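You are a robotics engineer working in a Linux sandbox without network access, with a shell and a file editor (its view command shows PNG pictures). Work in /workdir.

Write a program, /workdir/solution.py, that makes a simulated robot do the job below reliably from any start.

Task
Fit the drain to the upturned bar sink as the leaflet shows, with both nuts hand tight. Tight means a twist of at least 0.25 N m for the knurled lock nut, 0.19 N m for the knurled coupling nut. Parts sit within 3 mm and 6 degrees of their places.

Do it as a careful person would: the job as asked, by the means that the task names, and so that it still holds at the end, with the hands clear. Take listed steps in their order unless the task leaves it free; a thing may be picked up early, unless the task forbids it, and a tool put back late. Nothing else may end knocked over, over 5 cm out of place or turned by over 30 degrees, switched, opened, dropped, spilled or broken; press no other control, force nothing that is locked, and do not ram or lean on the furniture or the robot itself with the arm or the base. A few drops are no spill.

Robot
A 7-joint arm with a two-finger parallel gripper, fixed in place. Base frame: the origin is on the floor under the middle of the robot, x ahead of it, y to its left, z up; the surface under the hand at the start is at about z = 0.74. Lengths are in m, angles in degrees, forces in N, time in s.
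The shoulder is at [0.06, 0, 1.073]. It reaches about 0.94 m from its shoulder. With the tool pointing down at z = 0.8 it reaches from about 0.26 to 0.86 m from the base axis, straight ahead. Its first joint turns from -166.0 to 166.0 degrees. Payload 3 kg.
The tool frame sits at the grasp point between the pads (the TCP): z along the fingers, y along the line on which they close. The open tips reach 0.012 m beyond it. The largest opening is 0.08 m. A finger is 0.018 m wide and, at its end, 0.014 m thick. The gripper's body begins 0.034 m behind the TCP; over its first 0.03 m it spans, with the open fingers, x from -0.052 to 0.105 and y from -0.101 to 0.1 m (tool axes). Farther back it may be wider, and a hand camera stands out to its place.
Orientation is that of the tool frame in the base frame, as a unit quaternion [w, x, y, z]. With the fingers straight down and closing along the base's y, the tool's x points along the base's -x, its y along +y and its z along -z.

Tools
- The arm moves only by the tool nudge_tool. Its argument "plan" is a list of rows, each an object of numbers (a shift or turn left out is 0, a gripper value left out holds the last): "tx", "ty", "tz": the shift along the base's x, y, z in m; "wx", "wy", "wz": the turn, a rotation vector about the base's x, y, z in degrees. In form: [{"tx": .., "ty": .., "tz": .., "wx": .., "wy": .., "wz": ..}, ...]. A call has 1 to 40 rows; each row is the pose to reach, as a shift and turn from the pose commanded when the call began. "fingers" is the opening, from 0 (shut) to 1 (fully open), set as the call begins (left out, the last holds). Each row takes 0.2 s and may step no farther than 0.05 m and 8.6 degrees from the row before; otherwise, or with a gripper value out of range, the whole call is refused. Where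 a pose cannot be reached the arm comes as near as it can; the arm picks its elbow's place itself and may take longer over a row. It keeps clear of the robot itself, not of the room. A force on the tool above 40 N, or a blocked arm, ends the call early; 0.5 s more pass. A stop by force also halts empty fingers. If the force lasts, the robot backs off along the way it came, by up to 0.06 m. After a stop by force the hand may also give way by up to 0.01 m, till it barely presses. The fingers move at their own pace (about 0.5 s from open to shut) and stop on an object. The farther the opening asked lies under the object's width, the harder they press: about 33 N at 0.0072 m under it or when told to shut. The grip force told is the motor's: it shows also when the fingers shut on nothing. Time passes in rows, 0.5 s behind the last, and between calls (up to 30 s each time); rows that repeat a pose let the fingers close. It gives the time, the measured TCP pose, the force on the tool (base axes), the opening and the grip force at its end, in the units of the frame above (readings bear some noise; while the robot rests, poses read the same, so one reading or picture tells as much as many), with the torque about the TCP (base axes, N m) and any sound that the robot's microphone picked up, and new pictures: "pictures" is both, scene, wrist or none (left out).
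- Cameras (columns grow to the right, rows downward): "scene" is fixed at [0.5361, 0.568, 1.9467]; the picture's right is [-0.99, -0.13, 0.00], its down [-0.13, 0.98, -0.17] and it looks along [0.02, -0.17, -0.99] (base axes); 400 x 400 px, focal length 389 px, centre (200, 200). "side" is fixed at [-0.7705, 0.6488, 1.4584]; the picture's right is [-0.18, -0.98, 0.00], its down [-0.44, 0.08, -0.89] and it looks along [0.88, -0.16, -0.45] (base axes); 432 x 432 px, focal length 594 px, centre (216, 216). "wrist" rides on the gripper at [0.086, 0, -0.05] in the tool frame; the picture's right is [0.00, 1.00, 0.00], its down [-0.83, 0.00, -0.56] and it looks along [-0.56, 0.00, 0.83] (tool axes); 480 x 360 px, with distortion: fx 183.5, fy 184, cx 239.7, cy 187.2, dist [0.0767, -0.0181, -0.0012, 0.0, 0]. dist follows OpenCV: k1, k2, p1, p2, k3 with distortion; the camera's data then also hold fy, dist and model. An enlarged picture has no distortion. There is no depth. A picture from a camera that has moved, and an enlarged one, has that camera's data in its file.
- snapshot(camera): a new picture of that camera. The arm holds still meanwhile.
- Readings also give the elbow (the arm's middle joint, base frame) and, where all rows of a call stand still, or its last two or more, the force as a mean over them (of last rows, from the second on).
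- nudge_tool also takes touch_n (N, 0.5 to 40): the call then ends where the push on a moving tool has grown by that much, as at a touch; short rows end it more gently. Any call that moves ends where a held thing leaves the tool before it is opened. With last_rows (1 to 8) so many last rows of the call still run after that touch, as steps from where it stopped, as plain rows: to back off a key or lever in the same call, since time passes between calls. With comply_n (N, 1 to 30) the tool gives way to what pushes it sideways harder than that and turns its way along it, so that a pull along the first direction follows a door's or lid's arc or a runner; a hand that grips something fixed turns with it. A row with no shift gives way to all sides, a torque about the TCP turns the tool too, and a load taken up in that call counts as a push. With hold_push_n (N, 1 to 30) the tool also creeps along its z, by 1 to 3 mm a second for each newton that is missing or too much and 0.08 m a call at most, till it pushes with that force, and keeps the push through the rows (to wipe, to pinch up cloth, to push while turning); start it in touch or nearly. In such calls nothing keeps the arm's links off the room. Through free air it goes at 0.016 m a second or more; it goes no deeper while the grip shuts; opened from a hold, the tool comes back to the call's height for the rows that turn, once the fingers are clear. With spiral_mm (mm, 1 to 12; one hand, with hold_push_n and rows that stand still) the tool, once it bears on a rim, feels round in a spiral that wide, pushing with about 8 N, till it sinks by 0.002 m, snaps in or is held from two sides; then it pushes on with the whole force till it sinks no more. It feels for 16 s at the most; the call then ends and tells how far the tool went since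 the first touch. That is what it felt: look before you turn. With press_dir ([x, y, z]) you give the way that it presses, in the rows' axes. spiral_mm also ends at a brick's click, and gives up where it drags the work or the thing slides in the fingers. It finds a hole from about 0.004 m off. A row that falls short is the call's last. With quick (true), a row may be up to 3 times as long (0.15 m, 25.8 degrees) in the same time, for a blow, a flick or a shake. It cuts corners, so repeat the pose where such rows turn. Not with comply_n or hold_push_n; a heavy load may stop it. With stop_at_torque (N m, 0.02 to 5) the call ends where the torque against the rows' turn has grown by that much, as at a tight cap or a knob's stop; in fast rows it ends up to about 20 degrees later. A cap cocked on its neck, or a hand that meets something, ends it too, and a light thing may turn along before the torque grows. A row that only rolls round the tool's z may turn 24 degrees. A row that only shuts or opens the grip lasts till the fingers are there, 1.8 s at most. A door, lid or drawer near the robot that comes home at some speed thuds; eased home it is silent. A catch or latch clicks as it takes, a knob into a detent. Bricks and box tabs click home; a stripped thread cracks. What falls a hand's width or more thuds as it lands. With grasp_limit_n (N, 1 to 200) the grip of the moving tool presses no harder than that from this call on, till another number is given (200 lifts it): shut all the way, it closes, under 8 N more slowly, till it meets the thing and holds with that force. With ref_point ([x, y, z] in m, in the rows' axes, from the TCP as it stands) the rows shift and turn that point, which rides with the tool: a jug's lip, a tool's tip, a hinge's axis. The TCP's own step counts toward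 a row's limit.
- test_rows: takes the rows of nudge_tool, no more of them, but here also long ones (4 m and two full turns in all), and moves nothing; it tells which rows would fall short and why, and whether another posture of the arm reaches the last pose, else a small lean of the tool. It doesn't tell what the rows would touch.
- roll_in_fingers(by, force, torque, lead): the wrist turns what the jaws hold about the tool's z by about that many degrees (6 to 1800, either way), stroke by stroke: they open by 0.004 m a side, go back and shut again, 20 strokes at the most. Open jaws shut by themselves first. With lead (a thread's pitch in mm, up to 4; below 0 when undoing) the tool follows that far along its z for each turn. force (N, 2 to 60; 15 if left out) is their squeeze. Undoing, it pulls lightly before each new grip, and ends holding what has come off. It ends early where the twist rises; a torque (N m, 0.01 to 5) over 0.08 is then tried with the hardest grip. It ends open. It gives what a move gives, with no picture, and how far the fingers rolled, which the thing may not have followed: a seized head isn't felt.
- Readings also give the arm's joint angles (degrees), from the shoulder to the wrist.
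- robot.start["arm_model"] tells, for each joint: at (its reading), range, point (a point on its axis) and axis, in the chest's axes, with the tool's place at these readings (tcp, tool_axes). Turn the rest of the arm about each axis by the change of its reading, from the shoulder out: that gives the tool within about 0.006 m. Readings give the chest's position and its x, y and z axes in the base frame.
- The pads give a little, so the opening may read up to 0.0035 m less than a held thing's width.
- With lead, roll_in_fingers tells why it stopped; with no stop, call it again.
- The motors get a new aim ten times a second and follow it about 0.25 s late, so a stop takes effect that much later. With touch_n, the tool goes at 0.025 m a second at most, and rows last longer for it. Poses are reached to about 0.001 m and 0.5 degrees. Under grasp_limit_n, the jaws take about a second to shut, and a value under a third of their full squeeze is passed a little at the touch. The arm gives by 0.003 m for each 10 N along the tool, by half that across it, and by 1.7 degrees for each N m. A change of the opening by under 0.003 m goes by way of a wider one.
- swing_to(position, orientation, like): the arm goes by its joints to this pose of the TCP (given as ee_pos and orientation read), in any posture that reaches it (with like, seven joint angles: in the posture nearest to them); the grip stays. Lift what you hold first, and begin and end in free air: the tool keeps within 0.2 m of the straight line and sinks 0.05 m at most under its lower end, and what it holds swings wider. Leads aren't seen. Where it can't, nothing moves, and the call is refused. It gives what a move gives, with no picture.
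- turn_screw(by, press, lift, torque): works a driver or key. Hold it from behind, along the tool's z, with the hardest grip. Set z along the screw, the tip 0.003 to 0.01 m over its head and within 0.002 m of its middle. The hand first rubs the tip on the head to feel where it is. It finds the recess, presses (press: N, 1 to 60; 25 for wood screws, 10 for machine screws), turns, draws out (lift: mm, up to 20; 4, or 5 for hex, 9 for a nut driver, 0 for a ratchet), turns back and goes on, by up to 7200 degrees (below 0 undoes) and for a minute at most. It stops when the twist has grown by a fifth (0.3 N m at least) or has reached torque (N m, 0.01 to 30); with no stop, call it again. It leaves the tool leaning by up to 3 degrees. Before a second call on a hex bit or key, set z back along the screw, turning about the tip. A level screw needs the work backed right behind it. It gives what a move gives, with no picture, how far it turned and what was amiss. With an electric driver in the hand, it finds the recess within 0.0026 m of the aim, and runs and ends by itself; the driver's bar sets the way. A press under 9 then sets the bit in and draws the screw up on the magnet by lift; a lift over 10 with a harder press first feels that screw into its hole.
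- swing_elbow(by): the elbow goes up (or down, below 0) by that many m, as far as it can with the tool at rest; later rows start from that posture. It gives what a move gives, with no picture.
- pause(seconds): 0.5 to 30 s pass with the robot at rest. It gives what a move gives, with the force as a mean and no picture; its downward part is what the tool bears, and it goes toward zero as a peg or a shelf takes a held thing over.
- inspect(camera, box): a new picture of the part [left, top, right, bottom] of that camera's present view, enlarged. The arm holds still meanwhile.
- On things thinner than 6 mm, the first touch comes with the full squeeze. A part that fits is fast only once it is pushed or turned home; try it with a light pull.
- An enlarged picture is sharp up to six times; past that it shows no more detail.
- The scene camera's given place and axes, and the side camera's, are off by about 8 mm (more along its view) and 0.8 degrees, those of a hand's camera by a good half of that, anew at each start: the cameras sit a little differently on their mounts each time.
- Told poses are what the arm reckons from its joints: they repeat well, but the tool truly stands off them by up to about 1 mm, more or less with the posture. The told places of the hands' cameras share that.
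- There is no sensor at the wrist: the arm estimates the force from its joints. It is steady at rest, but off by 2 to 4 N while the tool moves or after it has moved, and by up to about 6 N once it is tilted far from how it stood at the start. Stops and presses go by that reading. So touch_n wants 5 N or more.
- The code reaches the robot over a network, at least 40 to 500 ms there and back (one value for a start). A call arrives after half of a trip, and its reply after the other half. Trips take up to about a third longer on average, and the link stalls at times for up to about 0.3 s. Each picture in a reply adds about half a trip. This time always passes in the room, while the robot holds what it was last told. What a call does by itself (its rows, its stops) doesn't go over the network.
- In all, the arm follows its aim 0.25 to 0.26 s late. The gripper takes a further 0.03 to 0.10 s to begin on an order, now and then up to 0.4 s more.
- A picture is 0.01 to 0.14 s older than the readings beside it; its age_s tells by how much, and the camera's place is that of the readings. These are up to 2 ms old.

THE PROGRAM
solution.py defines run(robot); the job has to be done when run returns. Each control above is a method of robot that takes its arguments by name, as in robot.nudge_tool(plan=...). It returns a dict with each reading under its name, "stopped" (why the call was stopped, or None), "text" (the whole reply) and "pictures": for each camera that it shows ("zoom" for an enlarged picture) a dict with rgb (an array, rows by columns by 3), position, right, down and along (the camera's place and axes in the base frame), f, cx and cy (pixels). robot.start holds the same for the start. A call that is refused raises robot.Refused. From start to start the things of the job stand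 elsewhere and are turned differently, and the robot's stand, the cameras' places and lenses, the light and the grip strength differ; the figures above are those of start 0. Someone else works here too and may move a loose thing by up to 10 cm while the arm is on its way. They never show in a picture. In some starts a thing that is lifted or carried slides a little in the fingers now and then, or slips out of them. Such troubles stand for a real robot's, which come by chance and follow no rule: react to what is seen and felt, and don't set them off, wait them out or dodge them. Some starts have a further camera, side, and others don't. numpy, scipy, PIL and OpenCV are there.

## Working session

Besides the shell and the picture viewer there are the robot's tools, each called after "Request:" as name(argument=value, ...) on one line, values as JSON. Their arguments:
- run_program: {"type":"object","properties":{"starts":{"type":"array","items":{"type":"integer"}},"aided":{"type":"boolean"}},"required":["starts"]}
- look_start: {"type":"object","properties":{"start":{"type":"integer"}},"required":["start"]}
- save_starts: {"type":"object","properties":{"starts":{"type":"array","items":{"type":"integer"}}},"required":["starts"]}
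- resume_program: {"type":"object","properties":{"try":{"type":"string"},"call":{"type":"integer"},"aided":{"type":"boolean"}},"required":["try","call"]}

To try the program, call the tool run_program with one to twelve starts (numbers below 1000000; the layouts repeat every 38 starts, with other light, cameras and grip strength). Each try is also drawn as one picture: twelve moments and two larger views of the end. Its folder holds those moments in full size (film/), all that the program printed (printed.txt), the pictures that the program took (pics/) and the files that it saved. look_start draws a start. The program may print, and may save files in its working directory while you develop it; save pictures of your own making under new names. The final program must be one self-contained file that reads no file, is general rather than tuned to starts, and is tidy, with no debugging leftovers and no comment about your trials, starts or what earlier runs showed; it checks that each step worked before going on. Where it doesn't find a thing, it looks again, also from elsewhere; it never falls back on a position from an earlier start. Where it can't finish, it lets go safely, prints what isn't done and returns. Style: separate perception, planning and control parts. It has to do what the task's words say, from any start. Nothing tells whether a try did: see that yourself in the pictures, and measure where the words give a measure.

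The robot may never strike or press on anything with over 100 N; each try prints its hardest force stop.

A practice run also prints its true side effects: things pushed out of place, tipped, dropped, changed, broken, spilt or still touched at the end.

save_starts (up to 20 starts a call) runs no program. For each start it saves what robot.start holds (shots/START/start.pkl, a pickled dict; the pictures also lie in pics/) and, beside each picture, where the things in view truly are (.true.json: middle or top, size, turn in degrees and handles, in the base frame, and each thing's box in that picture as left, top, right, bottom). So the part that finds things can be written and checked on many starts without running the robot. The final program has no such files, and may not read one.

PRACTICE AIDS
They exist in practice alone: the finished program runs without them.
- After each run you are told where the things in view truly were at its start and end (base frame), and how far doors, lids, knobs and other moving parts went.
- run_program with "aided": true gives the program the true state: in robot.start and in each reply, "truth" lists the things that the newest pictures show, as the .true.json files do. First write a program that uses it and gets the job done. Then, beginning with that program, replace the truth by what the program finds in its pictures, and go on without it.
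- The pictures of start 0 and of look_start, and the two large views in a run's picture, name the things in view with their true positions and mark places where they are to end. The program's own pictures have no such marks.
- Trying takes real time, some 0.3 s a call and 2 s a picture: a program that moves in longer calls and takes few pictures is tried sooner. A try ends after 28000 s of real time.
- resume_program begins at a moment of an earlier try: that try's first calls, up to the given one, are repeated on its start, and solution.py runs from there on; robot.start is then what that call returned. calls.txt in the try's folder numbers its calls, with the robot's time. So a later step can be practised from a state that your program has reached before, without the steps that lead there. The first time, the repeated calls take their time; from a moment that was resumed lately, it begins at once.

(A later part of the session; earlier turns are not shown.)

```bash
        return Pose(flat(self.shoulder) + radius * heading(bearing) + z * UP,
                    turn((bearing + spin) * UP) @ turn([*tip, 0]) @ hand_axes(0))

    def spin(self, pose):
        return self.polar(pose)[3]

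    def within_reach(self, pose):
        """The pose, drawn in toward the robot as far as the arm's reach asks."""
        for _ in range(4):
            flange = pose.p - 0.207 * pose.axis - self.shoulder
            wrist = flange - 0.088 * unit(flange - (flange @ pose.axis) * pose.axis)
            pose = pose.shifted(-max(0.0, np.linalg.norm(wrist) - self.WRIST_REACH) * heading(self.bearing(pose.p)))
        return pose

    def reaches(self, pose):
        """Whether the arm gets there with its links clear of the scene."""
        joints = self.kinematics.posture(pose)
        if joints is None:
            return False
        points = self.kinematics.forward(joints)[1]
        links = np.vstack([np.linspace(points[3], points[5], 8), np.linspace(points[5], points[6], 3)])
        return min(self.scene.room(links), self.scene.headroom(links)) > 0.07

    def clearance(self, poses, points, but=()):
        return min(min(self.scene.room(q, but), self.scene.headroom(q)) for q in (p.to_world(points) for p in poses))

    def between(self, start, goal):
        a, b = self.polar(start), self.polar(goal)
        change = np.abs(b - a)
        length = np.linalg.norm([change[0], np.radians(change[1]) * max(a[0], b[0]), change[2]])
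        turned = np.linalg.norm([b[1] + b[3] - a[1] - a[3], *change[4:]])
        count = int(max(length / 0.03, turned / 7)) + 1
        return [self.from_polar(a + (b - a) * k / count) for k in range(1, count)] + [goal]

    def route(self, start, goal, points):
        """Poses from start to goal that keep the points (tool frame) clear: up, round and down."""
        least = min(self.clearance([start, goal], points), 4 * MM) - MM
        near = apart(start.p, goal.p) < 0.03 and np.linalg.norm(rotvec_of(goal.R @ start.R.T)) < 20
        if near and self.clearance(self.between(start, goal), points) > least:
            return self.between(start, goal)
        for z in np.arange(min(start.p[2], goal.p[2]), 1.3, 0.015):
            a, b = (self.within_reach(p.shifted((z - p.p[2]) * UP)) if z > p.p[2] else p for p in (start, goal))
            across = [a] + [self.within_reach(pose) for pose in self.between(a, b)[:-1]] + [b]
            lowest = min(pose.to_world(points)[:, 2].min() for pose in across)
            if lowest > self.scene.board_z + TAILPIECE.height + 0.015 and self.clearance(across, points) > 0.018:
                up, down = self.between(start, a), self.between(b, goal)
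                if self.clearance(up + down, points) > least:
                    return up + across[1:] + down
        raise Failure("there is no clear way")

    def lookout(self, start, frame, height, shows):
        """A pose that high over the points from which the hand camera shows them best."""
        target, options = frame.mean(axis=0), []
        points = np.vstack([BODY_POINTS, finger_points(FULL_GAP)])
        for spin in (0, 45, -45, 90, -90, 135, 180):
            yaw = self.bearing(target) + spin
            pose = Pose(target + height * UP + (0.066 - 0.4 * height) * heading(yaw), hand_axes(yaw))
            while self.clearance([self.within_reach(pose)], points) < 0.025:
                pose = pose.shifted(0.01 * UP)
            pose = self.within_reach(pose)
            cost = (5 * (1 - shows(pose, frame).mean()) + np.linalg.norm(pose.p - target) / height
                    + abs(spin) / 400 + abs(spin - self.spin(start)) / 600)
            options.append((cost, pose))
        return self.first_reached(options, lambda pose: [pose], "no place to look from")

    def first_reached(self, options, poses_of, trouble):
        for _, option in sorted(options, key=lambda option: option[0]):
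            if all(self.reaches(pose) for pose in poses_of(option)):
                return option
        raise Failure(trouble)

    def grasp(self, start, part, pose, shunned=()):
        """The best way to take the part from above. shunned: hand poses that were blocked."""
        handling, options = HANDLING[part], []
        axis = pose.axis * np.sign(pose.axis[2])
        axis = axis if angle_between(axis, UP) > 5 else UP
        offsets = np.array([-1, 1]) * (part.radius - handling.width / 2) if part is GASKET else [0.0]
        openings = handling.width + (np.array([6 * MM]) if part is GASKET else np.array([14 * MM, 7 * MM]))
        fingers = [finger_points(opening) for opening in openings]
        for spin in self.SPINS:
            for lean in self.LEANS:
                R = turn_onto(UP, axis) @ hand_axes(self.bearing(pose.p) + spin, lean)
                drop = TIP * np.cos(np.radians(lean)) + 9.5 * MM * abs(np.sin(np.radians(lean)))
                for offset in offsets:
                    hand = Pose(pose.p + (handling.toe + drop - part.height / 2) * axis + offset * R[:, 1], R)
                    body_room = self.clearance([hand], BODY_POINTS)
                    if body_room < 4 * MM:
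                        continue
                    hover = hand.shifted((part.height - handling.toe + 0.022) * axis)
                    for opening, points in zip(openings, fingers):
                        room = self.scene.room(hand.to_world(points), (part, RAILS) if part is GASKET else (part,))
                        cost = (abs(lean) / 10 + abs(spin - 30) / 150 + abs(spin - self.spin(start)) / 300
                                + (openings[0] - opening) / 0.01 + 3 * max(0, 1 - room / 0.007)
                                + 4 * max(0, 1 - body_room / 0.022)
                                + 4 * sum(abs(R[:, 1] @ other.R[:, 1]) > 0.9 for other in shunned))
                        if room > 0.5 * MM:
                            options.append((cost, Grasp(hand, opening, hover)))
        return self.first_reached(options, lambda grasp: [grasp.pose, grasp.hover], f"no way to take the {part.name}")

    def presenting(self, part, held, axes, target):
        """The hand's pose, with about those axes, that has the held part upright at the target."""
        axes = turn_onto(axes @ held.axis * np.sign((axes @ held.axis)[2]), UP) @ axes
        return Pose(target - axes @ held.p, axes)

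    def lowest_foot(self, part, held, axes, gap):
        """How far down the axis the hand can take the part's foot."""
        handling, fingers = HANDLING[part], finger_points(gap)
        for foot in np.arange(handling.seat - 1.5 * MM, handling.entry + 0.015, MM):
            hand = self.presenting(part, held, axes, self.scene.on_axis(part, foot).p)
            if self.clearance([hand], fingers) > 0.5 * MM and self.clearance([hand], BODY_POINTS) > 3 * MM:
                return foot
        return np.inf

    def placing(self, start, part, held, gap):
        """The hand's axes for setting the held part on the spud."""
        handling, options = HANDLING[part], []
        level = self.presenting(part, held, start.R, self.scene.sink.p)
        for spin in self.SPINS:
            axes = turn((spin - self.spin(level)) * UP) @ level.R
            foot = self.lowest_foot(part, held, axes, gap)
            if np.isfinite(foot):
                poses = [self.presenting(part, held, axes, self.scene.on_axis(part, z).p)
                         for z in (foot, handling.entry + 0.045)]
                options.append((foot / 0.003 + abs(spin - 20) / 100 + abs(spin - self.spin(start)) / 150, poses))
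        return self.first_reached(options, list, f"no way to set the {part.name} on")[0].R

    def beside(self, nut, angle, back=3 * MM):
        """The hand lying nearly level to grip a nut from the side, swung round it by the angle."""
        yaw = self.bearing(nut) + angle
        return Pose(nut - back * heading(yaw) + 3 * MM * UP, hand_axes(yaw + 180, -79))


'''
open(p,'w').write(s)
E
cat > src/d_control.py <<'E'
# ======================================================================================
# Control
# ======================================================================================

class Arm:
    """Moves the hand and keeps the last readings."""
    ROW_TIME = 0.2
    MOST_ROWS = 36

    def __init__(self, robot):
        self.robot = robot
        self.kinematics = Kinematics(robot.start)
        self.read(robot.start)
        self.aim = self.pose

    def read(self, reply):
        w, x, y, z = reply["orientation"]
        self.pose = Pose(np.array(reply["ee_pos"], float), Rotation.from_quat([x, y, z, w]).as_matrix())
        self.joints = np.array(reply["joint angles"], float)
        self.gap, self.twist = reply["finger_gap"], reply["moment"][2]
        self.stopped, self.text = reply["stopped"], reply.get("text", "")

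    def call(self, tool, **arguments):
        try:
            self.read(getattr(self.robot, tool)(**arguments))
        except self.robot.Refused as refusal:
            raise Failure(f"the robot refused: {refusal}") from None
        if "left the tool" in self.text:
            self.aim = self.pose
            raise Slip("it slipped out of the fingers")

    def nudge(self, poses, **options):
        """Runs one row to each pose. Returns whether the last was reached."""
        names = ("tx", "ty", "tz", "wx", "wy", "wz")
        rows = [np.r_[pose.p - self.aim.p, rotvec_of(pose.R @ self.aim.R.T)] for pose in poses]
        self.call("nudge_tool", plan=[dict(zip(names, map(float, row))) for row in rows], **options)
        reached = not self.stopped and "out of reach" not in self.text
        self.aim = poses[-1] if reached else self.pose
        return reached

    def follow(self, waypoints, speed=0.2, spin=40.0, rest=0, **options):
        """Goes through the poses in straight lines. Returns whether nothing stopped it."""
        path, last = [], self.aim
        for goal in waypoints:
            shift, rotvec = goal.p - last.p, rotvec_of(goal.R @ last.R.T)
            count = int(np.ceil(max(np.linalg.norm(shift) / speed, np.linalg.norm(rotvec) / spin, 1e-6) / self.ROW_TIME))
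            path += [Pose(last.p + shift * k / count, turn(rotvec * k / count) @ last.R) for k in range(1, count + 1)]
            last = goal
        while path:
            rows = []
            while path and len(rows) < self.MOST_ROWS and np.linalg.norm(rotvec_of(path[0].R @ self.aim.R.T)) < 150:
                rows.append(path.pop(0))
            if not self.nudge(rows + rows[-1:] * (0 if path else rest), **options):
                return False
        return True

    def shift(self, by, speed=0.05, rest=0, **options):
        return self.follow([self.aim.shifted(by)], speed, rest=rest, **options)

    def resync(self, share=1.0):
        """In free air: takes the measured pose for the commanded one."""
        self.aim = Pose(self.aim.p + share * (self.pose.p - self.aim.p),
                        turn(share * rotvec_of(self.pose.R @ self.aim.R.T)) @ self.aim.R)

    def settle(self, pose, within=0.3 * MM):
        """Goes exactly to a pose close by. The arm ignores tiny steps, so each try comes in from above."""
        for _ in range(3):
            self.follow([pose.shifted(2 * MM * UP), pose], 0.05, rest=1)
            miss = apart(self.pose.p, pose.p)
            self.resync(0.6)
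            if miss < within:
                break

    def raise_elbow(self):
        """In free air: brings back an elbow that has wandered sideways."""
        if abs(self.joints[2]) > 22:
            self.call("swing_elbow", by=0.2)
            self.resync()

    def hold_still(self, rows=3, **options):
        return self.nudge([self.aim] * rows, **options)

    def open(self, gap=FULL_GAP):
        self.hold_still(3, fingers=float(np.clip(gap / FULL_GAP, 0, 1)))

    def grip(self, force):
        self.hold_still(8, fingers=0.0, grasp_limit_n=float(force))


class Eye:
    """The cameras."""

    def __init__(self, robot, arm):
        self.robot, self.arm = robot, arm
        self.lens = View(self.picture("wrist"))
        self.told_on_tool = arm.pose.inverse() @ self.lens.told
        self.mount = upright(np.zeros(3))

    def picture(self, camera):
        return self.robot.snapshot(camera=camera)["pictures"][camera]

    def hand_screens(self, hand):
        return [(block, hand) for block in finger_blocks(self.arm.gap) + [PALM]]

    def preview(self, hand, screens=()):
        """The hand camera as it would stand with the hand at that pose."""
        return self.lens.seen_from(hand @ self.told_on_tool @ self.mount, self.hand_screens(hand) + list(screens))

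    def overviews(self):
        """Whole pictures of the fixed camera and of the hand's."""
        return View(self.picture("scene")), View(self.picture("wrist"), self.mount, self.hand_screens(self.arm.pose))

    def close_up(self, points, screens=()):
        """An enlarged picture of the hand camera round the points."""
        xy = self.preview(self.arm.pose).project(np.array(points)).clip(0, self.lens.size)
        middle, half = (xy.max(axis=0) + xy.min(axis=0)) / 2, (xy.max(axis=0) - xy.min(axis=0)) / 2
        half = self.lens.size / 2 * np.clip((half / (self.lens.size / 2)).max(), 1 / 6, 1)
        middle = np.clip(middle, half, self.lens.size - half)
        box = [int(v) for v in np.r_[middle - half, middle + half]]
        picture = self.robot.inspect(camera="wrist", box=box)["pictures"]["zoom"]
        return View(picture, self.mount, self.hand_screens(self.arm.pose) + list(screens))


E
python3 - <<'E'
p='/workdir/src/a_shapes.py'; s=open(p).read()
s=s.replace('''    """A step did not work."""
''','''    """A step did not work."""


class Slip(Failure):
    """The part has left the fingers."""
''')
open(p,'w').write(s)
E
cat > src/e_job.py <<'E'
# ======================================================================================
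# The job
# ======================================================================================

class Fitter:
    """Takes the steps of the leaflet, and checks each before the next."""
    TRIES = 8

    def __init__(self, robot):
        self.arm = Arm(robot)
        self.eye = Eye(robot, self.arm)
        self.scene = self.planner = None
        self.part = self.held = self.taken_at = None
        self.fallen = set()
        self.last_seen = {}
        self.blocked = []

    # ---- getting about ----

    def go(self, goal):
        points = [BODY_POINTS, finger_points(self.arm.gap)]
        if self.held is not None:
            points.append(self.held.to_world(self.part.frame()))
        route = self.planner.route(self.arm.aim, goal, np.vstack(points))
        if not self.arm.follow(route, 0.2 if self.held is None else 0.16, rest=2):
            raise Failure("the arm was stopped on its way")

    def look_over(self, frame, height):
        """Takes the hand to where its camera has the points in view, and returns that view."""
        screens = self.scene.screens()
        self.go(self.planner.lookout(self.arm.aim, frame, height,
                                     lambda hand, points: self.eye.preview(hand, screens).shows(points)))
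        self.arm.raise_elbow()
        if self.held is None and self.arm.gap < FULL_GAP - 2 * MM:
            self.arm.open()
        return self.eye.close_up(frame, screens)

    # ---- the sink ----

    def glimpse_sink(self):
        """The best sighting of the sink in whole pictures from where the hand is."""
        places = lattice((0.9, 0.9, 0), 0.12) + (TABLE_Z + SINK.BOARD_THICKNESS + SINK.HEIGHT) * UP
        places = places[np.abs(np.hypot(places[:, 0], places[:, 1]) - 0.6) < 0.32]
        return max((spot_sink(view, places[view.shows(places, 10)], 0.12) for view in self.eye.overviews()),
                   key=lambda sighting: sighting.score)

    def find_sink(self):
        """Looks for the sink from high up, from one place after another. Returns its pose."""
        planner = self.planner or Planner(self.arm.kinematics, None)
        first = planner.bearing(self.arm.pose.p)
        for swing in (None, 0, -35, 35, -70, 70):
            if swing is not None:
                self.fly(planner, planner.from_polar([0.45, np.clip(first + swing, -120, 120), 1.15, 0, 0, 0]))
            glimpse = self.glimpse_sink()
            if glimpse.score < 0.35:
                continue
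            guess = glimpse.pose
            self.fly(planner, planner.within_reach(Pose(guess.p + 0.2 * UP, hand_axes(planner.bearing(guess.p)))))
            seen = spot_sink(self.eye.close_up(guess.to_world(SINK.frame(0.12))), [guess.p], 0.08)
            if seen.score > 0.4:
                return seen.pose
        raise Failure("the sink is not to be seen")

    def fly(self, planner, goal):
        """Goes to a pose that lies above everything on the table."""
        start = planner.within_reach(self.arm.aim.shifted(max(0.0, 1.08 - self.arm.aim.p[2]) * UP))
        if not self.arm.follow([start] + planner.between(start, goal), rest=2):
            raise Failure("the arm was stopped on its way")
        self.arm.raise_elbow()

    def measure_sink(self):
        """Finds the sink and learns from it how the hand camera sits on its mount."""
        for _ in range(3):
            guess = self.find_sink()
            self.scene = Scene(guess)
            self.planner = Planner(self.arm.kinematics, self.scene)
            views = []
            for spin, lean, ahead, up in ((0, 0, 0.04, 0.1), (0, 28, -0.03, 0.08), (80, 0, 0, 0.05),
                                          (80, -20, 0.06, 0.08), (-70, 0, 0, 0.05), (0, 0, 0, 0.05)):
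                yaw = self.planner.bearing(guess.p) + spin
                self.go(self.planner.within_reach(Pose(guess.p + up * UP + ahead * heading(yaw), hand_axes(yaw, lean))))
                views.append(self.eye.close_up(guess.to_world(SINK.frame(0.065))))
            mount, sink, misfit = calibrate(views, guess)
            if misfit < 0.8 and min(fit_score([view], SINK, sink) for view in views) > 0.25:
                self.eye.mount = mount
                self.scene = self.planner.scene = Scene(sink)
                return
        raise Failure("the sink could not be measured")

    def check_sink(self):
        """Measures the sink anew from close by. If it has gone, finds it again and returns False."""
        screens = self.scene.screens()[1:] + ([(self.part, self.arm.pose @ self.held)] if self.held is not None else [])
        sink = self.scene.sink
        view = self.eye.close_up(sink.to_world(SINK.frame(0.06)), screens)
        seen = examine_sink(view, [sink.turned(turn(a * UP), sink.p) for a in (-4, -2, 0, 2, 4)], 6 * MM)
        self.scene.sink = seen.pose if seen.score > 0.25 else self.find_sink()
        return seen.score > 0.25

    # ---- finding parts ----

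    def scan(self, middle, half, height):
        """Looks over a square of the bench and notes the parts in it."""
        middle = flat(middle) + self.scene.ground(middle) * UP
        view = self.look_over(middle + lattice((half, half, 0), half / 2) @ self.scene.bench.R.T, height)
        floor = self.scene.floor(middle, half, bool(self.fallen))
        floor = floor[view.shows(floor, -20)]
        self.scene.loose = [s for s in self.scene.loose if apart(s.pose.p, middle) > half
                            or not view.shows(s.pose.to_world(s.shape.frame())).any()]
        wanted = [part for part in PARTS if part not in self.scene.fitted] + [HOLDER]
        for sighting in reversed(spot_parts(view, wanted, floor, Scene.TILE, self.fallen) if len(floor) else []):
            self.scene.note(sighting)

    def survey(self, part):
        """Looks the bench over, piece by piece, till the part shows."""
        places = [(-0.3, 0), (0.3, 0)]
        if part in self.fallen:
            places += [(0, 0), (0, -0.2), (-0.25, 0.22), (0.1, 0.2), (-0.5, -0.1)]
        middles = [self.scene.bench.to_world([u, v, 0]) for u, v in places]
        for middle in sorted(middles, key=lambda middle: apart(middle, self.last_seen.get(part, self.arm.pose.p))):
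            self.scan(middle, 0.2, 0.3)
            if self.scene.best(part) and self.scene.best(part).score > 0.45:
                return

    def locate(self, part):
        """Makes sure where the part lies and what lies round it."""
        for look in range(4):
            if self.scene.best(part) is None or look > 1:
                self.survey(part)
            if self.scene.best(part) is None:
                self.fallen.add(part)
                continue
            place = self.last_seen[part] = self.scene.best(part).pose.p
            self.scan(place, 0.13, 0.16)
            if self.scene.best(part) and apart(self.scene.best(part).pose.p, place) < 0.06:
                return
        raise Failure("it is not to be seen")

    def look_at(self, part, poses, reach):
        frame = np.vstack([pose.to_world(part.frame(4 * MM + max(reach))) for pose in poses])
        return examine(self.eye.close_up(frame, self.scene.screens(part)), part, poses, reach)

    # ---- taking parts ----

    def approach(self, part):
        """Brings the open fingers over the part and measures it from there. Returns the grasp."""
        seen = self.scene.best(part)
        grasp = self.planner.grasp(self.arm.aim, part, seen.pose, self.blocked)
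        for _ in range(4):
            self.go(grasp.hover)
            level = Pose(seen.pose.p, turn_onto(seen.pose.axis, UP * np.sign(seen.pose.axis[2])) @ seen.pose.R)
            seen = self.look_at(part, [seen.pose] + leaning(level, [15]), (9 * MM, 9 * MM, 6 * MM))
            if seen.score < 0.33:
                self.scene.loose.remove(self.scene.best(part))
                raise Failure("it is not where it seemed to be")
            self.scene.forget(part)
            self.scene.note(seen)
            grasp = self.planner.grasp(self.arm.aim, part, seen.pose, self.blocked)
            if (np.linalg.norm(grasp.hover.p - self.arm.aim.p) < 5 * MM
                    and np.linalg.norm(rotvec_of(grasp.hover.R @ self.arm.aim.R.T)) < 8):
                break
        self.go(grasp.hover)
        return grasp

    def pick(self, part):
        handling = HANDLING[part]
        grasp = self.approach(part)
        pose = self.scene.best(part).pose
        self.arm.open(grasp.opening)
        self.arm.follow([grasp.pose], 0.012 if part in THIN_RINGS else 0.025, rest=1, touch_n=6)
        if self.arm.pose.p[2] - grasp.pose.p[2] > 2.5 * MM - min(handling.toe, 0):
            self.blocked.append(grasp.pose)
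            raise Failure("the fingers met something on the way down")
        self.arm.grip(handling.force)
        if not 0.6 * handling.width < self.arm.gap < grasp.opening - MM:
            self.arm.open(grasp.opening)
            raise Failure("the fingers did not close on it")
        self.scene.forget(part)
        self.held, self.taken_at = self.arm.pose.inverse() @ pose, self.arm.pose
        if not self.arm.follow([grasp.hover], 0.025, touch_n=15):
            raise Failure("it does not come up")

    def check_hold(self):
        """Measures how the part sits in the fingers."""
        hand, part = self.arm.pose, self.part
        if self.arm.gap < 0.5 * HANDLING[part].width:
            raise Slip("it is no longer in the fingers")
        pose = hand @ self.held
        for swings, reach in (((0, -8, 8), 4 * MM), (range(-40, 41, 10), 12 * MM)):
            seen = self.look_at(part, [pose.turned(turn(a * hand.R[:, 1]), pose.p) for a in swings], [reach] * 3)
            if seen.fit > 0.42:
                break
        if seen.fit < 0.25:
            raise Failure("it cannot be made out in the fingers")
        self.held = hand.inverse() @ seen.pose

    def let_go(self):
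        """Sets a held part back where it was taken, and lifts the hand clear."""
        if self.held is not None:
            try:
                self.go(self.taken_at.shifted(0.025 * UP))
                self.arm.shift(-0.027 * UP, 0.02, touch_n=6)
            except Slip:
                self.fallen.add(self.part)
            self.held = None
        self.arm.open(self.arm.gap + 6 * MM)
        self.arm.shift(0.04 * UP, touch_n=20)

    # ---- setting parts on the spud ----

    def aim_point(self, part, foot):
        """Where the part's middle has to be, with its foot that high, to pass what it goes over."""
        point = self.scene.on_axis(part, foot).p
        if part is COUPLING_NUT:
            point[:2] = (self.scene.sink @ self.scene.fitted[TAILPIECE]).to_world(TAILPIECE.height / 2 * UP)[:2]
        return point

    def align(self, part):
        """Brings the held part upright over the spud, by sight of both."""
        foot = HANDLING[part].entry + (0.045 if part is COUPLING_NUT else 0.011)
        for _ in range(5):
            axes = self.planner.placing(self.arm.aim, part, self.held, self.arm.gap)
            self.go(self.planner.presenting(part, self.held, axes, self.aim_point(part, foot)))
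            self.check_hold()
            if not self.check_sink():
                continue
            if part is COUPLING_NUT:
                self.check_tailpiece()
            goal = self.planner.presenting(part, self.held, self.arm.pose.R, self.aim_point(part, foot))
            if apart(goal.p, self.arm.pose.p) < 2 * MM and np.linalg.norm(rotvec_of(goal.R @ self.arm.pose.R.T)) < 3:
                return goal
        raise Failure("it could not be lined up with the spud")

    def check_tailpiece(self):
        pose = self.scene.sink @ self.scene.fitted[TAILPIECE]
        screens = self.scene.screens(TAILPIECE) + ([(self.part, self.arm.pose @ self.held)] if self.held is not None else [])
        seen = examine(self.eye.close_up(pose.to_world(TAILPIECE.frame(6 * MM)), screens), TAILPIECE, [pose], [2 * MM] * 3)
        if seen.fit < 0.25:
            raise Failure("the tailpiece is not to be seen on the spud")
        self.scene.note_fitted(TAILPIECE, seen.pose)

    def lower(self, part, over):
        """Lowers the part from the pose over the spud. Returns whether it went on."""
        handling = HANDLING[part]
        start = over.shifted((handling.entry + 6 * MM - self.scene.foot(part, over @ self.held)) * UP)
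        lowest = self.planner.lowest_foot(part, self.held, over.R, self.arm.gap)
        if lowest > handling.entry + 5 * MM:
            start = over
        self.arm.settle(start, 0.2 * MM)
        self.arm.shift((lowest - self.scene.foot(part, self.arm.aim @ self.held)) * UP, 0.012, rest=1, touch_n=6)
        foot = self.scene.foot(part, self.arm.pose @ self.held)
        if foot < max(lowest, handling.seat) + 3 * MM or (part in WIDE_RINGS and foot < -0.015):
            return True
        self.arm.shift(0.015 * UP)
        return False

    def place(self, part):
        for attempt in range(6):
            offset = 0.6 * MM * heading(90 * attempt) * (attempt > 1)
            if self.lower(part, self.align(part).shifted(offset)):
                break
        else:
            raise Failure("it does not go on")
        self.arm.open(self.arm.gap + 0.01)
        self.held = None
        self.arm.shift(0.015 * UP, 0.03)

    def look_at_seat(self, part, seat):
        """Looks at the part on the spud, where its foot is to be at the seat."""
        top = max(HANDLING[part].entry, seat + part.height, 0.0)
        axes = hand_axes(self.planner.bearing(self.scene.sink.p) + np.clip(self.planner.spin(self.arm.aim), -60, 120))
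        self.go(Pose(self.scene.sink.p + (top + 0.035) * UP, axes))
        if self.arm.gap < FULL_GAP - 2 * MM:
            self.arm.open()
        if not self.check_sink():
            raise Failure("the sink has been moved")
        seen = self.look_at(part, [self.scene.on_axis(part, seat)], (1.5 * MM, 1.5 * MM, 2.5 * MM))
        if seen.score < 0.45 or not self.sits(part, seen.pose, seat):
            tips = [3, 6] if part is TAILPIECE else [7, 14, 22]
            other = self.look_at(part, leaning(self.scene.on_axis(part, seat + 0.014), tips), (4 * MM, 4 * MM, 0.016))
            seen = max(seen, other, key=lambda sighting: sighting.score)
        if seen.score < LEAST_SCORE:
            self.fallen.add(part)
            raise Failure("it is not to be seen on the spud")
        return seen

    def sits(self, part, pose, seat):
        return (abs(self.scene.foot(part, pose) - seat) < 2.2 * MM and apart(pose.p, self.scene.sink.p) < 2.5 * MM
                and min(angle_between(pose.axis, UP), angle_between(pose.axis, -UP)) < 4.5)

    def press_down(self, part, pose):
        """Pushes a ring that hangs on the thread down with the fingertips, one on its high side."""
        bearing = self.planner.bearing(self.scene.sink.p)
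        spin = wrap(2 * (azimuth(pose.axis) + 90 - bearing - 20)) / 2 + 20
        self.go(Pose(self.scene.sink.p + 0.02 * UP, hand_axes(bearing + spin)))
        self.arm.open(0.05)
        self.arm.settle(self.arm.aim)
        depth = max(HANDLING[part].seat + part.height + TIP - MM, -0.031)
        self.arm.shift((self.scene.sink.p[2] + depth - self.arm.aim.p[2]) * UP, 0.02, rest=1, touch_n=10)

    def seat(self, part):
        """Makes sure that the part sits in its place."""
        seat = HANDLING[part].seat
        for _ in range(4):
            seen = self.look_at_seat(part, seat)
            if self.sits(part, seen.pose, seat):
                self.scene.note_fitted(part, seen.pose)
                return
            if part not in WIDE_RINGS:
                break
            self.press_down(part, seen.pose)
        self.scene.note(seen)
        raise Failure("it does not sit in its place")

    def fit(self, part):
        self.part, self.blocked = part, []
        for _ in range(self.TRIES):
            try:
                self.locate(part)
                self.pick(part)
                self.place(part)
                self.seat(part)
                self.fallen.discard(part)
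                return
            except Slip as trouble:
                print(f"The {part.name}: {trouble}.")
                self.held, self.last_seen[part] = None, self.arm.pose.p
                self.fallen.add(part)
            except Failure as trouble:
                print(f"The {part.name}: {trouble}.")
            self.let_go()
        raise Failure(f"the {part.name} could not be fitted")

    # ---- tightening ----

    def stroke(self, poses, force, spin, limit):
        """Grips the nut, turns it through the poses and lets go. Returns the twist that it held (N m)."""
        self.arm.grip(force)
        width = self.arm.gap
        if abs(width - HANDLING[self.part].width) > 6 * MM:
            self.arm.open(HANDLING[self.part].width + 0.012)
            raise Failure("the fingers did not close on the nut")
        self.arm.follow(poses, spin=spin, rest=1, stop_at_torque=limit)
        self.arm.call("pause", seconds=0.5)
        twist = self.arm.twist
        self.arm.open(width + 0.013)
        return twist - self.arm.twist

    def tighten_lock_nut(self):
        part = LOCK_NUT
        nut, runs_down = self.scene.sink @ self.scene.fitted[part], True
        for _ in range(10):
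            grip = Pose(flat(self.scene.sink.p) + (nut.p[2] + 7.5 * MM) * UP, hand_axes(self.planner.bearing(nut.p) + 60))
            self.go(grip.shifted(0.03 * UP))
            self.arm.open(0.07)
            self.arm.settle(grip)
            if runs_down:
                self.arm.call("roll_in_fingers", by=600, force=15, torque=0.4, lead=PITCH / MM)
                self.arm.resync()
                twist, runs_down = 0.0, "twist" not in self.arm.text
            else:
                twist = self.stroke([grip.turned(turn(-30 * UP), grip.p)], 33, 10, 0.5)
            nut = self.look_at_seat(part, max(self.scene.foot(part, nut) - 3 * MM, TIGHT_SEAT[part])).pose
            self.scene.note_fitted(part, nut)
            if not self.sits(part, nut, TIGHT_SEAT[part]):
                runs_down = True
            elif twist > 1.2 * TIGHT_TWIST[part]:
                return twist
        raise Failure("the lock nut does not get tight")

    def tighten_coupling_nut(self):
        part, planner = COUPLING_NUT, self.planner
        first, last = -25, -95
        nut, angle, firm = (self.scene.sink @ self.scene.fitted[part]).p, -60, False
        self.go(planner.beside(nut, angle, 0.07))
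        self.arm.open(0.062)
        if not self.arm.follow([planner.beside(nut, angle)], 0.025, touch_n=10):
            raise Failure("the fingers met something beside the nut")
        for _ in range(36):
            self.arm.follow([planner.beside(nut, a) for a in np.linspace(angle, first, 10)], rest=2)
            seen = self.look_at(part, [upright(nut)], (3 * MM, 3 * MM, 2.5 * MM))
            if seen.fit < 0.25:
                raise Failure("the nut is not to be seen between the fingers")
            nut = seen.pose.p
            self.arm.settle(planner.beside(nut, first), 0.5 * MM)
            seated = self.scene.foot(part, seen.pose) < TIGHT_SEAT[part] + 1.5 * MM
            angles = np.linspace(first, first - 30 if firm else last, 13)
            poses = [planner.beside(nut + PITCH * (a - first) / 360 * UP, a) for a in angles[1:]]
            twist = self.stroke(poses, 33, 10, 0.5) if firm else self.stroke(poses, 15, 30, 0.5)
            angle = planner.spin(self.arm.pose) + planner.bearing(self.arm.pose.p) - 180 - planner.bearing(nut)
            if firm and seated and twist > 1.3 * TIGHT_TWIST[part]:
                self.arm.follow([planner.beside(nut, angle, 0.07)], 0.05)
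                self.scene.note_fitted(part, seen.pose)
                return twist
            firm = seated and (firm or twist > 0.1)
        raise Failure("the coupling nut does not get tight")

    def work(self):
        self.measure_sink()
        for part in PARTS:
            self.fit(part)
            print(f"The {part.name} is in its place.")
            if part in TIGHT_TWIST:
                twist = self.tighten_lock_nut() if part is LOCK_NUT else self.tighten_coupling_nut()
                print(f"The {part.name} is tight: it held {twist:.2f} N m.")
        self.look_at_seat(COUPLING_NUT, TIGHT_SEAT[COUPLING_NUT])
        self.arm.shift(0.03 * UP)


def run(robot):
    fitter = Fitter(robot)
    try:
        fitter.work()
    except Failure as trouble:
        print(f"Not finished: {trouble}.")
        fitter.let_go()
E
cat > dev/dbg.py <<'E'


# ---- debugging harness (development only) ----
import pickle as _pk, time as _time, traceback as _tb
np.set_printoptions(precision=1,suppress=True,linewidth=200)
_STD=('t','ee_pos','orientation','contact_force','moment','finger_gap','gripper_force','joint angles','elbow','chest position','chest axes',"joints allow a turn about the tool's z of",'mean force','stops so far')
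_log=open('log.txt','w'); _T={}; _state=dict(t=0,n=0,fitter=None); _print=print
def log(*a): _print(*a,file=_log,flush=True)
def print(*a): _print(f"[{_state['t']:.0f}]",*a); log('>>>',*a)
def _note(r):
    for t in r.get('truth',[]) or []: _T[t['name']]=t
_read=Arm.read
def _r(self,reply): _read(self,reply); self.reply=reply; _state['t']=reply['t']
Arm.read=_r
_call=Arm.call
def _traced(self,tool,**a):
    try: _call(self,tool,**a)
    finally:
        r=self.reply
        o={k:(round(v,3) if isinstance(v,float) else v) for k,v in a.items() if k not in('plan','position','orientation','like')}
        log(f"   [{r['t']:.0f}] {tool[:5]} n{len(a.get('plan',[]))} {o or ''} p{np.round(self.pose.p*1000,1)} F{np.array(r['contact_force'])} Mz{r['moment'][2]} g{self.gap*1000:.1f}/{r['gripper_force']} j3 {self.joints[2]:.0f}",' | '.join(x[:90] for x in r['text'].split('\n') if x.split(':')[0] not in _STD))
Arm.call=_traced
def show(view,items,tag=''):
    im=view.rgb[...,::-1].copy()
    for shape,pose in items:
        for p in visible_outline(view,shape,pose,2*MM)[1]: cv2.circle(im,tuple(np.round(p*8).astype(int)),5,(0,255,0),-1,cv2.LINE_AA,3)
    _state['n']+=1; cv2.imwrite(f"d{_state['n']:03d}_{tag}.jpg",im); return _state['n']
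def _desc(s):
    t=_T.get(s.shape.name); p=s.pose.p
    e='' if t is None else f" err{(p-t['centre']-(0.079*UP if s.shape is SINK else 0))*1000} ttilt {t.get('tilt')}"
    return f"{s.shape.name} fit {s.fit:.2f} col {s.colour:.2f} p{p*1000} tilt {angle_between(s.pose.axis,UP):.1f}{e}"
_depth=[0]
def _wrap(name,many):
    f=globals()[name]
    def g(view,*a,**k):
        _depth[0]+=1; t=_time.time()
        try: r=f(view,*a,**k)
        finally: _depth[0]-=1
        if _depth[0]==0:
            L=r if many else [r]; who=_tb.extract_stack()[-2].name; who=_tb.extract_stack()[-3].name if who=='look_at' else who.strip('<>')
            n=show(view,[(s.shape,s.pose) for s in L],who)
            log(f"  #{n} {who} {_time.time()-t:.1f}s scale {view.scale(L[0].pose.p)*MM if L else 0:.1f}:",('\n      ' if many else '').join(['']+[_desc(s) for s in L]))
        return r
    globals()[name]=g
for _n,_m in (('spot_parts',1),('examine',0),('spot_sink',0),('examine_sink',0)): _wrap(_n,_m)
def _meth(cls,name,fmt):
    f=getattr(cls,name)
    def g(self,*a,**k):
        t=_time.time(); r=f(self,*a,**k); log(f"  {name} {_time.time()-t:.1f}s",fmt(self,r,*a)); return r
    setattr(cls,name,g)
_meth(Planner,'grasp',lambda s,r,*a:f"polar {s.polar(r.pose)*[1000,1,1000,1,1,1]} open {r.opening*1000:.0f} body {s.clearance([r.pose],BODY_POINTS)*1000:.0f}")
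_meth(Planner,'placing',lambda s,r,*a:f"polar {s.polar(Pose(s.scene.sink.p,r))[3:]}")
_meth(Fitter,'stroke',lambda s,r,*a:f"TWIST {r:.2f} force {a[1]}")
_meth(Fitter,'check_hold',lambda s,r,*a:f"held {s.held.p*1000} {s.held.axis*57.3}")
_meth(Fitter,'lower',lambda s,r,*a:f"{r} foot {s.scene.foot(s.part,s.arm.pose@s.held)*1000:.1f}")
_meth(Fitter,'measure_sink',lambda s,r,*a:f"mount {s.eye.mount.p*1000} {rotvec_of(s.eye.mount.R)} sink {s.scene.sink.p*1000}")
_run=run
def run(robot):
    _note(robot.start)
    for tool in ('snapshot','inspect'):
        def wrapf(f):
            def g(**a):
                r=f(**a); _note(r); return r
            return g
        setattr(robot,tool,wrapf(getattr(robot,tool)))
    t=_time.time()
    try: _run(robot)
    except Exception: log(_tb.format_exc()); raise
    finally: log('real time',_time.time()-t)
E
dev/build.sh dev/dbg.py && wc -l solution.py
```

```text
1568 solution.py
```

Request:
run_program(starts=[0], aided=true)

```text
start 0: the program ran to its end; ended at 349 s after 169 calls; force stops 0; side effects: none; picture: runs/019_start0/film.png
truly, at the start (base frame, m): rubber gasket middle [0.237, 0.619, 0.759], turned -45.0 degrees; fibre friction ring middle [0.173, 0.711, 0.758], turned -45.0 degrees; pressure ring middle [0.354, 0.645, 0.753], turned -140.0 degrees; flanged washer middle [0.612, 0.3, 0.758], turned -147.0 degrees; chrome tailpiece middle [0.523, 0.303, 0.794], turned -41.0 degrees; knurled lock nut middle [0.317, 0.772, 0.755], turned -99.0 degrees; knurled coupling nut middle [0.768, 0.354, 0.757], turned -105.0 degrees; bar sink middle [0.463, 0.491, 0.828], turned -45.0 degrees
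truly, at the end (base frame, m): rubber gasket middle [0.464, 0.491, 0.861], turned -70.0 degrees; fibre friction ring middle [0.167, 0.71, 0.758], turned -46.0 degrees; pressure ring middle [0.354, 0.645, 0.753], turned -140.0 degrees; flanged washer middle [0.612, 0.3, 0.758], turned -147.0 degrees; chrome tailpiece middle [0.523, 0.303, 0.794], turned -41.0 degrees; knurled lock nut middle [0.317, 0.772, 0.755], turned -99.0 degrees; knurled coupling nut middle [0.768, 0.354, 0.757], turned -105.0 degrees; crew t-shirt middle [0.116, 0.988, 0.786], its own corners (two of the hem, then the upper outer ends) [[0.207, 1.085, 0.746], [0.121, 0.972, 0.745], [0.111, 1.128, 0.748], [0.212, 1.006, 0.745]], the middle of its top edge [-0.001, 0.918, 0.752], 14% lying open; bar sink middle [0.463, 0.491, 0.828], turned -45.0 degrees; drain job board middle [0.456, 0.484, 0.749], turned -45.0 degrees; washing tray middle [0.202, 1.1, 0.765], turned -45.0 degrees
[73] The rubber gasket is in its place.
[93] The fibre friction ring: no way to set the fibre friction ring on.
[128] The fibre friction ring: no way to set the fibre friction ring on.
[163] The fibre friction ring: no way to set the fibre friction ring on.
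[198] The fibre friction ring: no way to set the fibre friction ring on.
[233] The fibre friction ring: no way to set the fibre friction ring on.
[268] The fibre friction ring: no way to set the fibre friction ring on.
[302] The fibre friction ring: no way to set the fibre friction ring on.
[338] The fibre friction ring: no way to set the fibre friction ring on.
[345] Not finished: the fibre friction ring could not be fitted.
```

```bash
cd /workdir && sed -n 1,95p runs/019_start0/log.txt | cut -c1-210
```

```text
  #1 genexpr 2.8s scale 0.4: bar sink fit 0.63 col 1.00 p[458.3 488.3 898.5] tilt 0.0 err[-4.7 -2.7 -8.5] ttilt 0
  #2 genexpr 2.4s scale 0.4: bar sink fit 0.49 col 1.00 p[462.6 492.6 906. ] tilt 0.0 err[-0.4  1.6 -1. ] ttilt 0
   [8] nudge n11  p[ 458.5  488.9 1098.3] F[-0.3  0.2  0.7] Mz-0.04 g80.0/0.0 j3 -5 
  #3 find_sink 0.4s scale 1.4: bar sink fit 0.59 col 1.00 p[461.8 489.9 904.7] tilt 0.0 err[-1.2 -1.1 -2.3] ttilt 0
   [11] nudge n8  p[ 486.8  521.2 1004.5] F[0.9 0.3 0.1] Mz0.08 g80.0/0.0 j3 -6 
   [13] nudge n8  p[443.2 466.7 985. ] F[-0.4  0.4 -0.4] Mz0.18 g80.0/0.0 j3 -5 
   [17] nudge n17  p[462.2 490.1 954.7] F[-0.6 -0.8  0.7] Mz0.08 g80.0/0.1 j3 8 
   [19] nudge n7  p[422.4 535.5 984.1] F[ 0.7 -0.1  1. ] Mz0.17 g80.0/0.0 j3 2 
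   [24] nudge n22  p[460.4 492.  955.9] F[-0.7  1.1 -0.3] Mz0.0 g80.0/0.0 j3 -15 
   [26] nudge n4  p[461.9 490.2 954.8] F[0.7 1.  0.1] Mz0.06 g80.0/0.0 j3 -16 
   [29] nudge n15  p[461.7 490.  954.3] F[-0.2  1.1  1.1] Mz0.02 g80.0/0.0 j3 -7 
  measure_sink 19.2s mount [-1.6  4.3  0.7] [0.4 0.1 0.5] sink [463.4 491.1 907.3]
   [34] nudge n14  p[ 278.7  657.  1049.3] F[ 0.   0.3 -0.3] Mz0.12 g80.0/0.1 j3 10 
  #4 scan 3.4s scale 0.9: 
      rubber gasket fit 0.61 col 1.00 p[234.9 618.8 751. ] tilt 14.8 err[-2.1 -0.2 -8. ] ttilt 0
      pressure ring fit 0.57 col 1.00 p[354.3 645.6 747.4] tilt 3.4 err[ 0.3  0.6 -5.6] ttilt 0
      fibre friction ring fit 0.45 col 1.00 p[172.8 710.7 758. ] tilt 0.4 err[-0.2 -0.3  0. ] ttilt 0
      knurled lock nut fit 0.50 col 0.80 p[316.4 770.9 755.7] tilt 1.5 err[-0.6 -1.1  0.7] ttilt 0
   [40] nudge n11  p[235.5 620.8 909.5] F[ 0.4  0.5 -1. ] Mz0.07 g80.0/0.1 j3 3 
  #5 scan 2.5s scale 1.3: 
      rubber gasket fit 0.63 col 1.00 p[236.9 618.5 757.3] tilt 0.1 err[-0.1 -0.5 -1.7] ttilt 0
      knurled lock nut fit 0.62 col 1.00 p[321.  780.3 746.8] tilt 0.0 err[ 4.   8.3 -8.2] ttilt 0
      pressure ring fit 0.57 col 1.00 p[354.5 644.8 752.6] tilt 0.3 err[ 0.5 -0.2 -0.4] ttilt 0
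      fibre friction ring fit 0.55 col 1.00 p[173.2 711.3 757.7] tilt 1.1 err[ 0.2  0.3 -0.3] ttilt 0
  grasp 0.3s polar [656.9  72.1 763.   32.    0.   -0. ] open 11 body 27
   [46] nudge n11  p[262.6 624.7 792.7] F[-0.3  1.3  0.9] Mz0.1 g80.0/0.1 j3 7 
  #6 approach 0.3s scale 4.3: rubber gasket fit 0.74 col 1.00 p[236.9 618.8 758.9] tilt 0.5 err[-0.1 -0.2 -0.1] ttilt 0
  grasp 0.3s polar [657.2  72.1 764.6  32.    0.   -0. ] open 11 body 27
   [48] nudge n3  p[262.5 625.7 794.2] F[-0.7  0.5  0.1] Mz0.1 g80.0/0.0 j3 7 
   [50] nudge n3 {'fingers': 0.14} p[262.5 625.7 794.2] F[-0.9  0.5  0.1] Mz0.07 g11.0/0.0 j3 7 
   [53] nudge n14 {'touch_n': 6} p[262.9 625.9 769.2] F[0.6 0.3 1.1] Mz0.21 g11.0/0.2 j3 6 stopped in row 14: the force on the tool changed by as much as was asked; the commanded po
   [55] nudge n8 {'fingers': 0.0, 'grasp_limit_n': 15.0} p[262.7 626.  769.2] F[0.7 1.  0. ] Mz0.23 g5.8/16.8 j3 6 
   [57] nudge n6 {'touch_n': 15} p[261.8 625.7 794.3] F[ 1.2 -0.2 -0.7] Mz-0.01 g5.8/17.2 j3 6 
  placing 0.5s polar [28.6  0.1 -0.3]
   [62] nudge n18  p[490.  486.3 930.3] F[0.6 0.9 1.1] Mz0.06 g5.8/17.5 j3 -1 
  #7 check_hold 0.1s scale 5.5: rubber gasket fit 0.58 col 1.00 p[464.5 492.1 921.8] tilt 2.1 err[-0.5  0.1 -0.2] ttilt 2
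  check_hold 0.7s held [-0.9 26.1  8.5] [  0.3  -2.  -57.3]
  #8 check_sink 0.1s scale 3.0: bar sink fit 0.54 col 1.00 p[463.7 491.3 907.2] tilt 0.0 err[0.7 0.3 0.2] ttilt 0
   [64] nudge n3  p[489.  486.2 923.8] F[1.4 0.3 1.5] Mz0.02 g5.8/17.3 j3 -2 
   [65] nudge n3  p[488.9 485.  924.5] F[1.5 1.2 1.7] Mz-0.06 g5.8/16.9 j3 -2 
   [66] nudge n3  p[489.1 486.2 923.9] F[0.4 0.1 0.5] Mz-0.03 g5.8/16.8 j3 -2 
   [67] nudge n3 {'touch_n': 6} p[488.8 485.8 920.6] F[0.9 0.1 1.4] Mz0.06 g5.8/17.2 j3 -2 
  lower 2.5s True foot 2.4
   [69] nudge n3 {'fingers': 0.198} p[488.8 485.9 920.8] F[1.1 0.1 1.1] Mz0.0 g15.8/0.0 j3 -2 
   [70] nudge n3  p[488.7 485.7 935.5] F[-0.8  0.2 -1. ] Mz-0.01 g15.8/0.0 j3 -2 
   [71] nudge n3  p[463.8 491.3 942.4] F[ 1.   1.  -0.1] Mz0.03 g15.8/0.2 j3 -0 
   [73] nudge n3 {'fingers': 1.0} p[463.9 491.3 942.3] F[ 1.   1.1 -0.1] Mz0.03 g79.8/0.1 j3 -0 
  #9 check_sink 0.1s scale 3.0: bar sink fit 0.62 col 1.00 p[463.8 491.2 907. ] tilt 0.0 err[ 0.8  0.2 -0. ] ttilt 0
  #10 look_at_seat 0.1s scale 5.3: rubber gasket fit 0.70 col 1.00 p[464.  490.8 860.7] tilt 0.7 err[-0.  -0.2 -0.3] ttilt 0
>>> The rubber gasket is in its place.
   [77] nudge n18  p[173.5 712.6 909.2] F[0.5 0.8 0.1] Mz0.0 g79.8/0.2 j3 6 
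  #11 scan 2.3s scale 1.1: 
      knurled lock nut fit 0.63 col 1.00 p[317.3 771.6 755.8] tilt 0.4 err[ 0.3 -0.4  0.8] ttilt 0
      fibre friction ring fit 0.60 col 1.00 p[173.5 711.1 757.4] tilt 0.5 err[ 0.5  0.1 -0.6] ttilt 0
  grasp 0.2s polar [720.1  80.9 763.9   0.    0.    0. ] open 72 body 39
   [82] nudge n6  p[173.  711.  792.7] F[0.9 0.1 0.4] Mz0.02 g79.8/0.0 j3 5 
  #12 approach 0.3s scale 4.4: fibre friction ring fit 0.81 col 1.00 p[173.8 710.5 758.4] tilt 0.7 err[ 0.8 -0.5  0.4] ttilt 0
  grasp 0.3s polar [719.5  80.9 764.9   0.    0.    0. ] open 72 body 39
   [83] nudge n3  p[173.3 710.  793.7] F[ 0.1  0.5 -0.1] Mz-0.08 g79.8/0.2 j3 5 
   [85] nudge n3 {'fingers': 0.9} p[173.3 710.  793.6] F[ 0.   0.7 -0.1] Mz-0.11 g71.8/0.1 j3 5 
   [88] nudge n13 {'touch_n': 6} p[173.5 710.2 765.3] F[ 0.7 -1.1  1.9] Mz0.12 g71.8/0.1 j3 4 
   [91] nudge n8 {'fingers': 0.0, 'grasp_limit_n': 8.0} p[173.4 710.1 765.2] F[ 0.5 -1.1  1.7] Mz0.14 g57.1/9.2 j3 4 
   [93] nudge n6 {'touch_n': 15} p[173.6 710.1 793.9] F[-0.4  0.5 -1. ] Mz-0.07 g57.1/8.9 j3 4 
>>> The fibre friction ring: no way to set the fibre friction ring on.
   [94] nudge n3  p[173.2 710.1 790.7] F[ 0.1  0.  -0.1] Mz0.05 g57.1/8.9 j3 4 
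   [96] nudge n7 {'touch_n': 6} p[173.5 710.4 765.2] F[-0.7 -0.7  4. ] Mz0.2 g57.0/8.7 j3 4 
   [98] nudge n3 {'fingers': 0.787} p[173.3 710.  763.6] F[0.1 0.5 0.3] Mz-0.01 g63.0/0.0 j3 4 
   [100] nudge n5 {'touch_n': 20} p[173.3 710.2 803.7] F[ 0.2  0.3 -1.4] Mz0.08 g63.0/0.0 j3 5 
   [103] nudge n13  p[ 237.3  651.1 1049.4] F[ 0.8  1.3 -0.8] Mz-0.03 g63.0/0.0 j3 3 
   [104] nudge n3 {'fingers': 1.0} p[ 237.2  651.1 1049.4] F[ 0.9  1.2 -0.9] Mz-0.03 g80.0/0.0 j3 3 
  #13 scan 3.2s scale 0.8: 
      pressure ring fit 0.56 col 1.00 p[357.6 646.5 744.7] tilt 2.6 err[ 3.6  1.5 -8.3] ttilt 0
      knurled lock nut fit 0.52 col 1.00 p[317.4 771.6 755.7] tilt 0.4 err[ 0.4 -0.4  0.7] ttilt 0
      fibre friction ring fit 0.48 col 1.00 p[172.4 713.8 751.7] tilt 0.8 err[-0.6  2.8 -6.3] ttilt 0
      chrome tailpiece fit 0.31 col 1.00 p[328.2 637.2 794.6] tilt 15.2 err[-194.8  334.2    0.6] ttilt 0
   [110] nudge n10  p[172.4 715.6 909.5] F[ 0.7  0.4 -0.3] Mz0.21 g80.0/0.0 j3 6 
  #14 scan 2.7s scale 1.1: 
      knurled lock nut fit 0.61 col 1.00 p[317.5 771.7 755.7] tilt 0.6 err[ 0.5 -0.3  0.7] ttilt 0
      fibre friction ring fit 0.60 col 1.00 p[173.5 711.4 757.7] tilt 0.4 err[ 0.5  0.4 -0.3] ttilt 0
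  grasp 0.3s polar [720.3  80.9 764.2   0.    0.    0. ] open 72 body 39
   [115] nudge n6  p[172.8 711.  792.9] F[-0.7 -0.2  0.8] Mz0.04 g80.0/0.0 j3 4 
  #15 approach 0.3s scale 4.4: fibre friction ring fit 0.80 col 1.00 p[173.5 711.1 758.2] tilt 0.6 err[0.5 0.1 0.2] ttilt 0
  grasp 0.3s polar [720.1  80.9 764.8   0.    0.    0. ] open 72 body 39
   [117] nudge n3  p[172.9 711.  793. ] F[-0.8 -0.4  0.8] Mz0.03 g80.0/0.1 j3 4 
   [119] nudge n3 {'fingers': 0.9} p[172.9 711.1 793.2] F[-0.3  0.7 -0.5] Mz0.06 g73.9/0.1 j3 4 
   [123] nudge n13 {'touch_n': 6} p[172.7 710.8 765.3] F[0.1 0.8 1.7] Mz0.11 g73.9/0.1 j3 4 
   [126] nudge n8 {'fingers': 0.0, 'grasp_limit_n': 8.0} p[172.7 710.8 765.2] F[0.1 0.8 1.5] Mz0.1 g57.0/8.8 j3 4 
   [128] nudge n6 {'touch_n': 15} p[173.3 710.9 794. ] F[ 0.4  1.1 -0.4] Mz-0.02 g57.0/9.2 j3 4 
>>> The fibre friction ring: no way to set the fibre friction ring on.
   [129] nudge n3  p[172.2 710.8 790.7] F[1.4 0.6 0.1] Mz0.01 g57.0/8.4 j3 4 
   [131] nudge n7 {'touch_n': 6} p[172.4 711.  765. ] F[ 0.7 -0.5  3.7] Mz0.01 g57.0/8.9 j3 4 
   [133] nudge n3 {'fingers': 0.787} p[172.2 710.6 763.3] F[ 0.8 -0.1  1.2] Mz-0.01 g63.0/0.0 j3 4 
   [135] nudge n5 {'touch_n': 20} p[171.9 710.6 803.3] F[ 1.   0.3 -1. ] Mz0.02 g63.0/0.0 j3 5 
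   [138] nudge n13  p[ 237.1  651.  1049.6] F[-0.7  0.4  0.3] Mz0.21 g63.0/0.1 j3 5 
   [140] nudge n3 {'fingers': 1.0} p[ 237.1  651.  1049.6] F[-0.8  0.7  0.2] Mz0.21 g80.0/0.1 j3 5 
```

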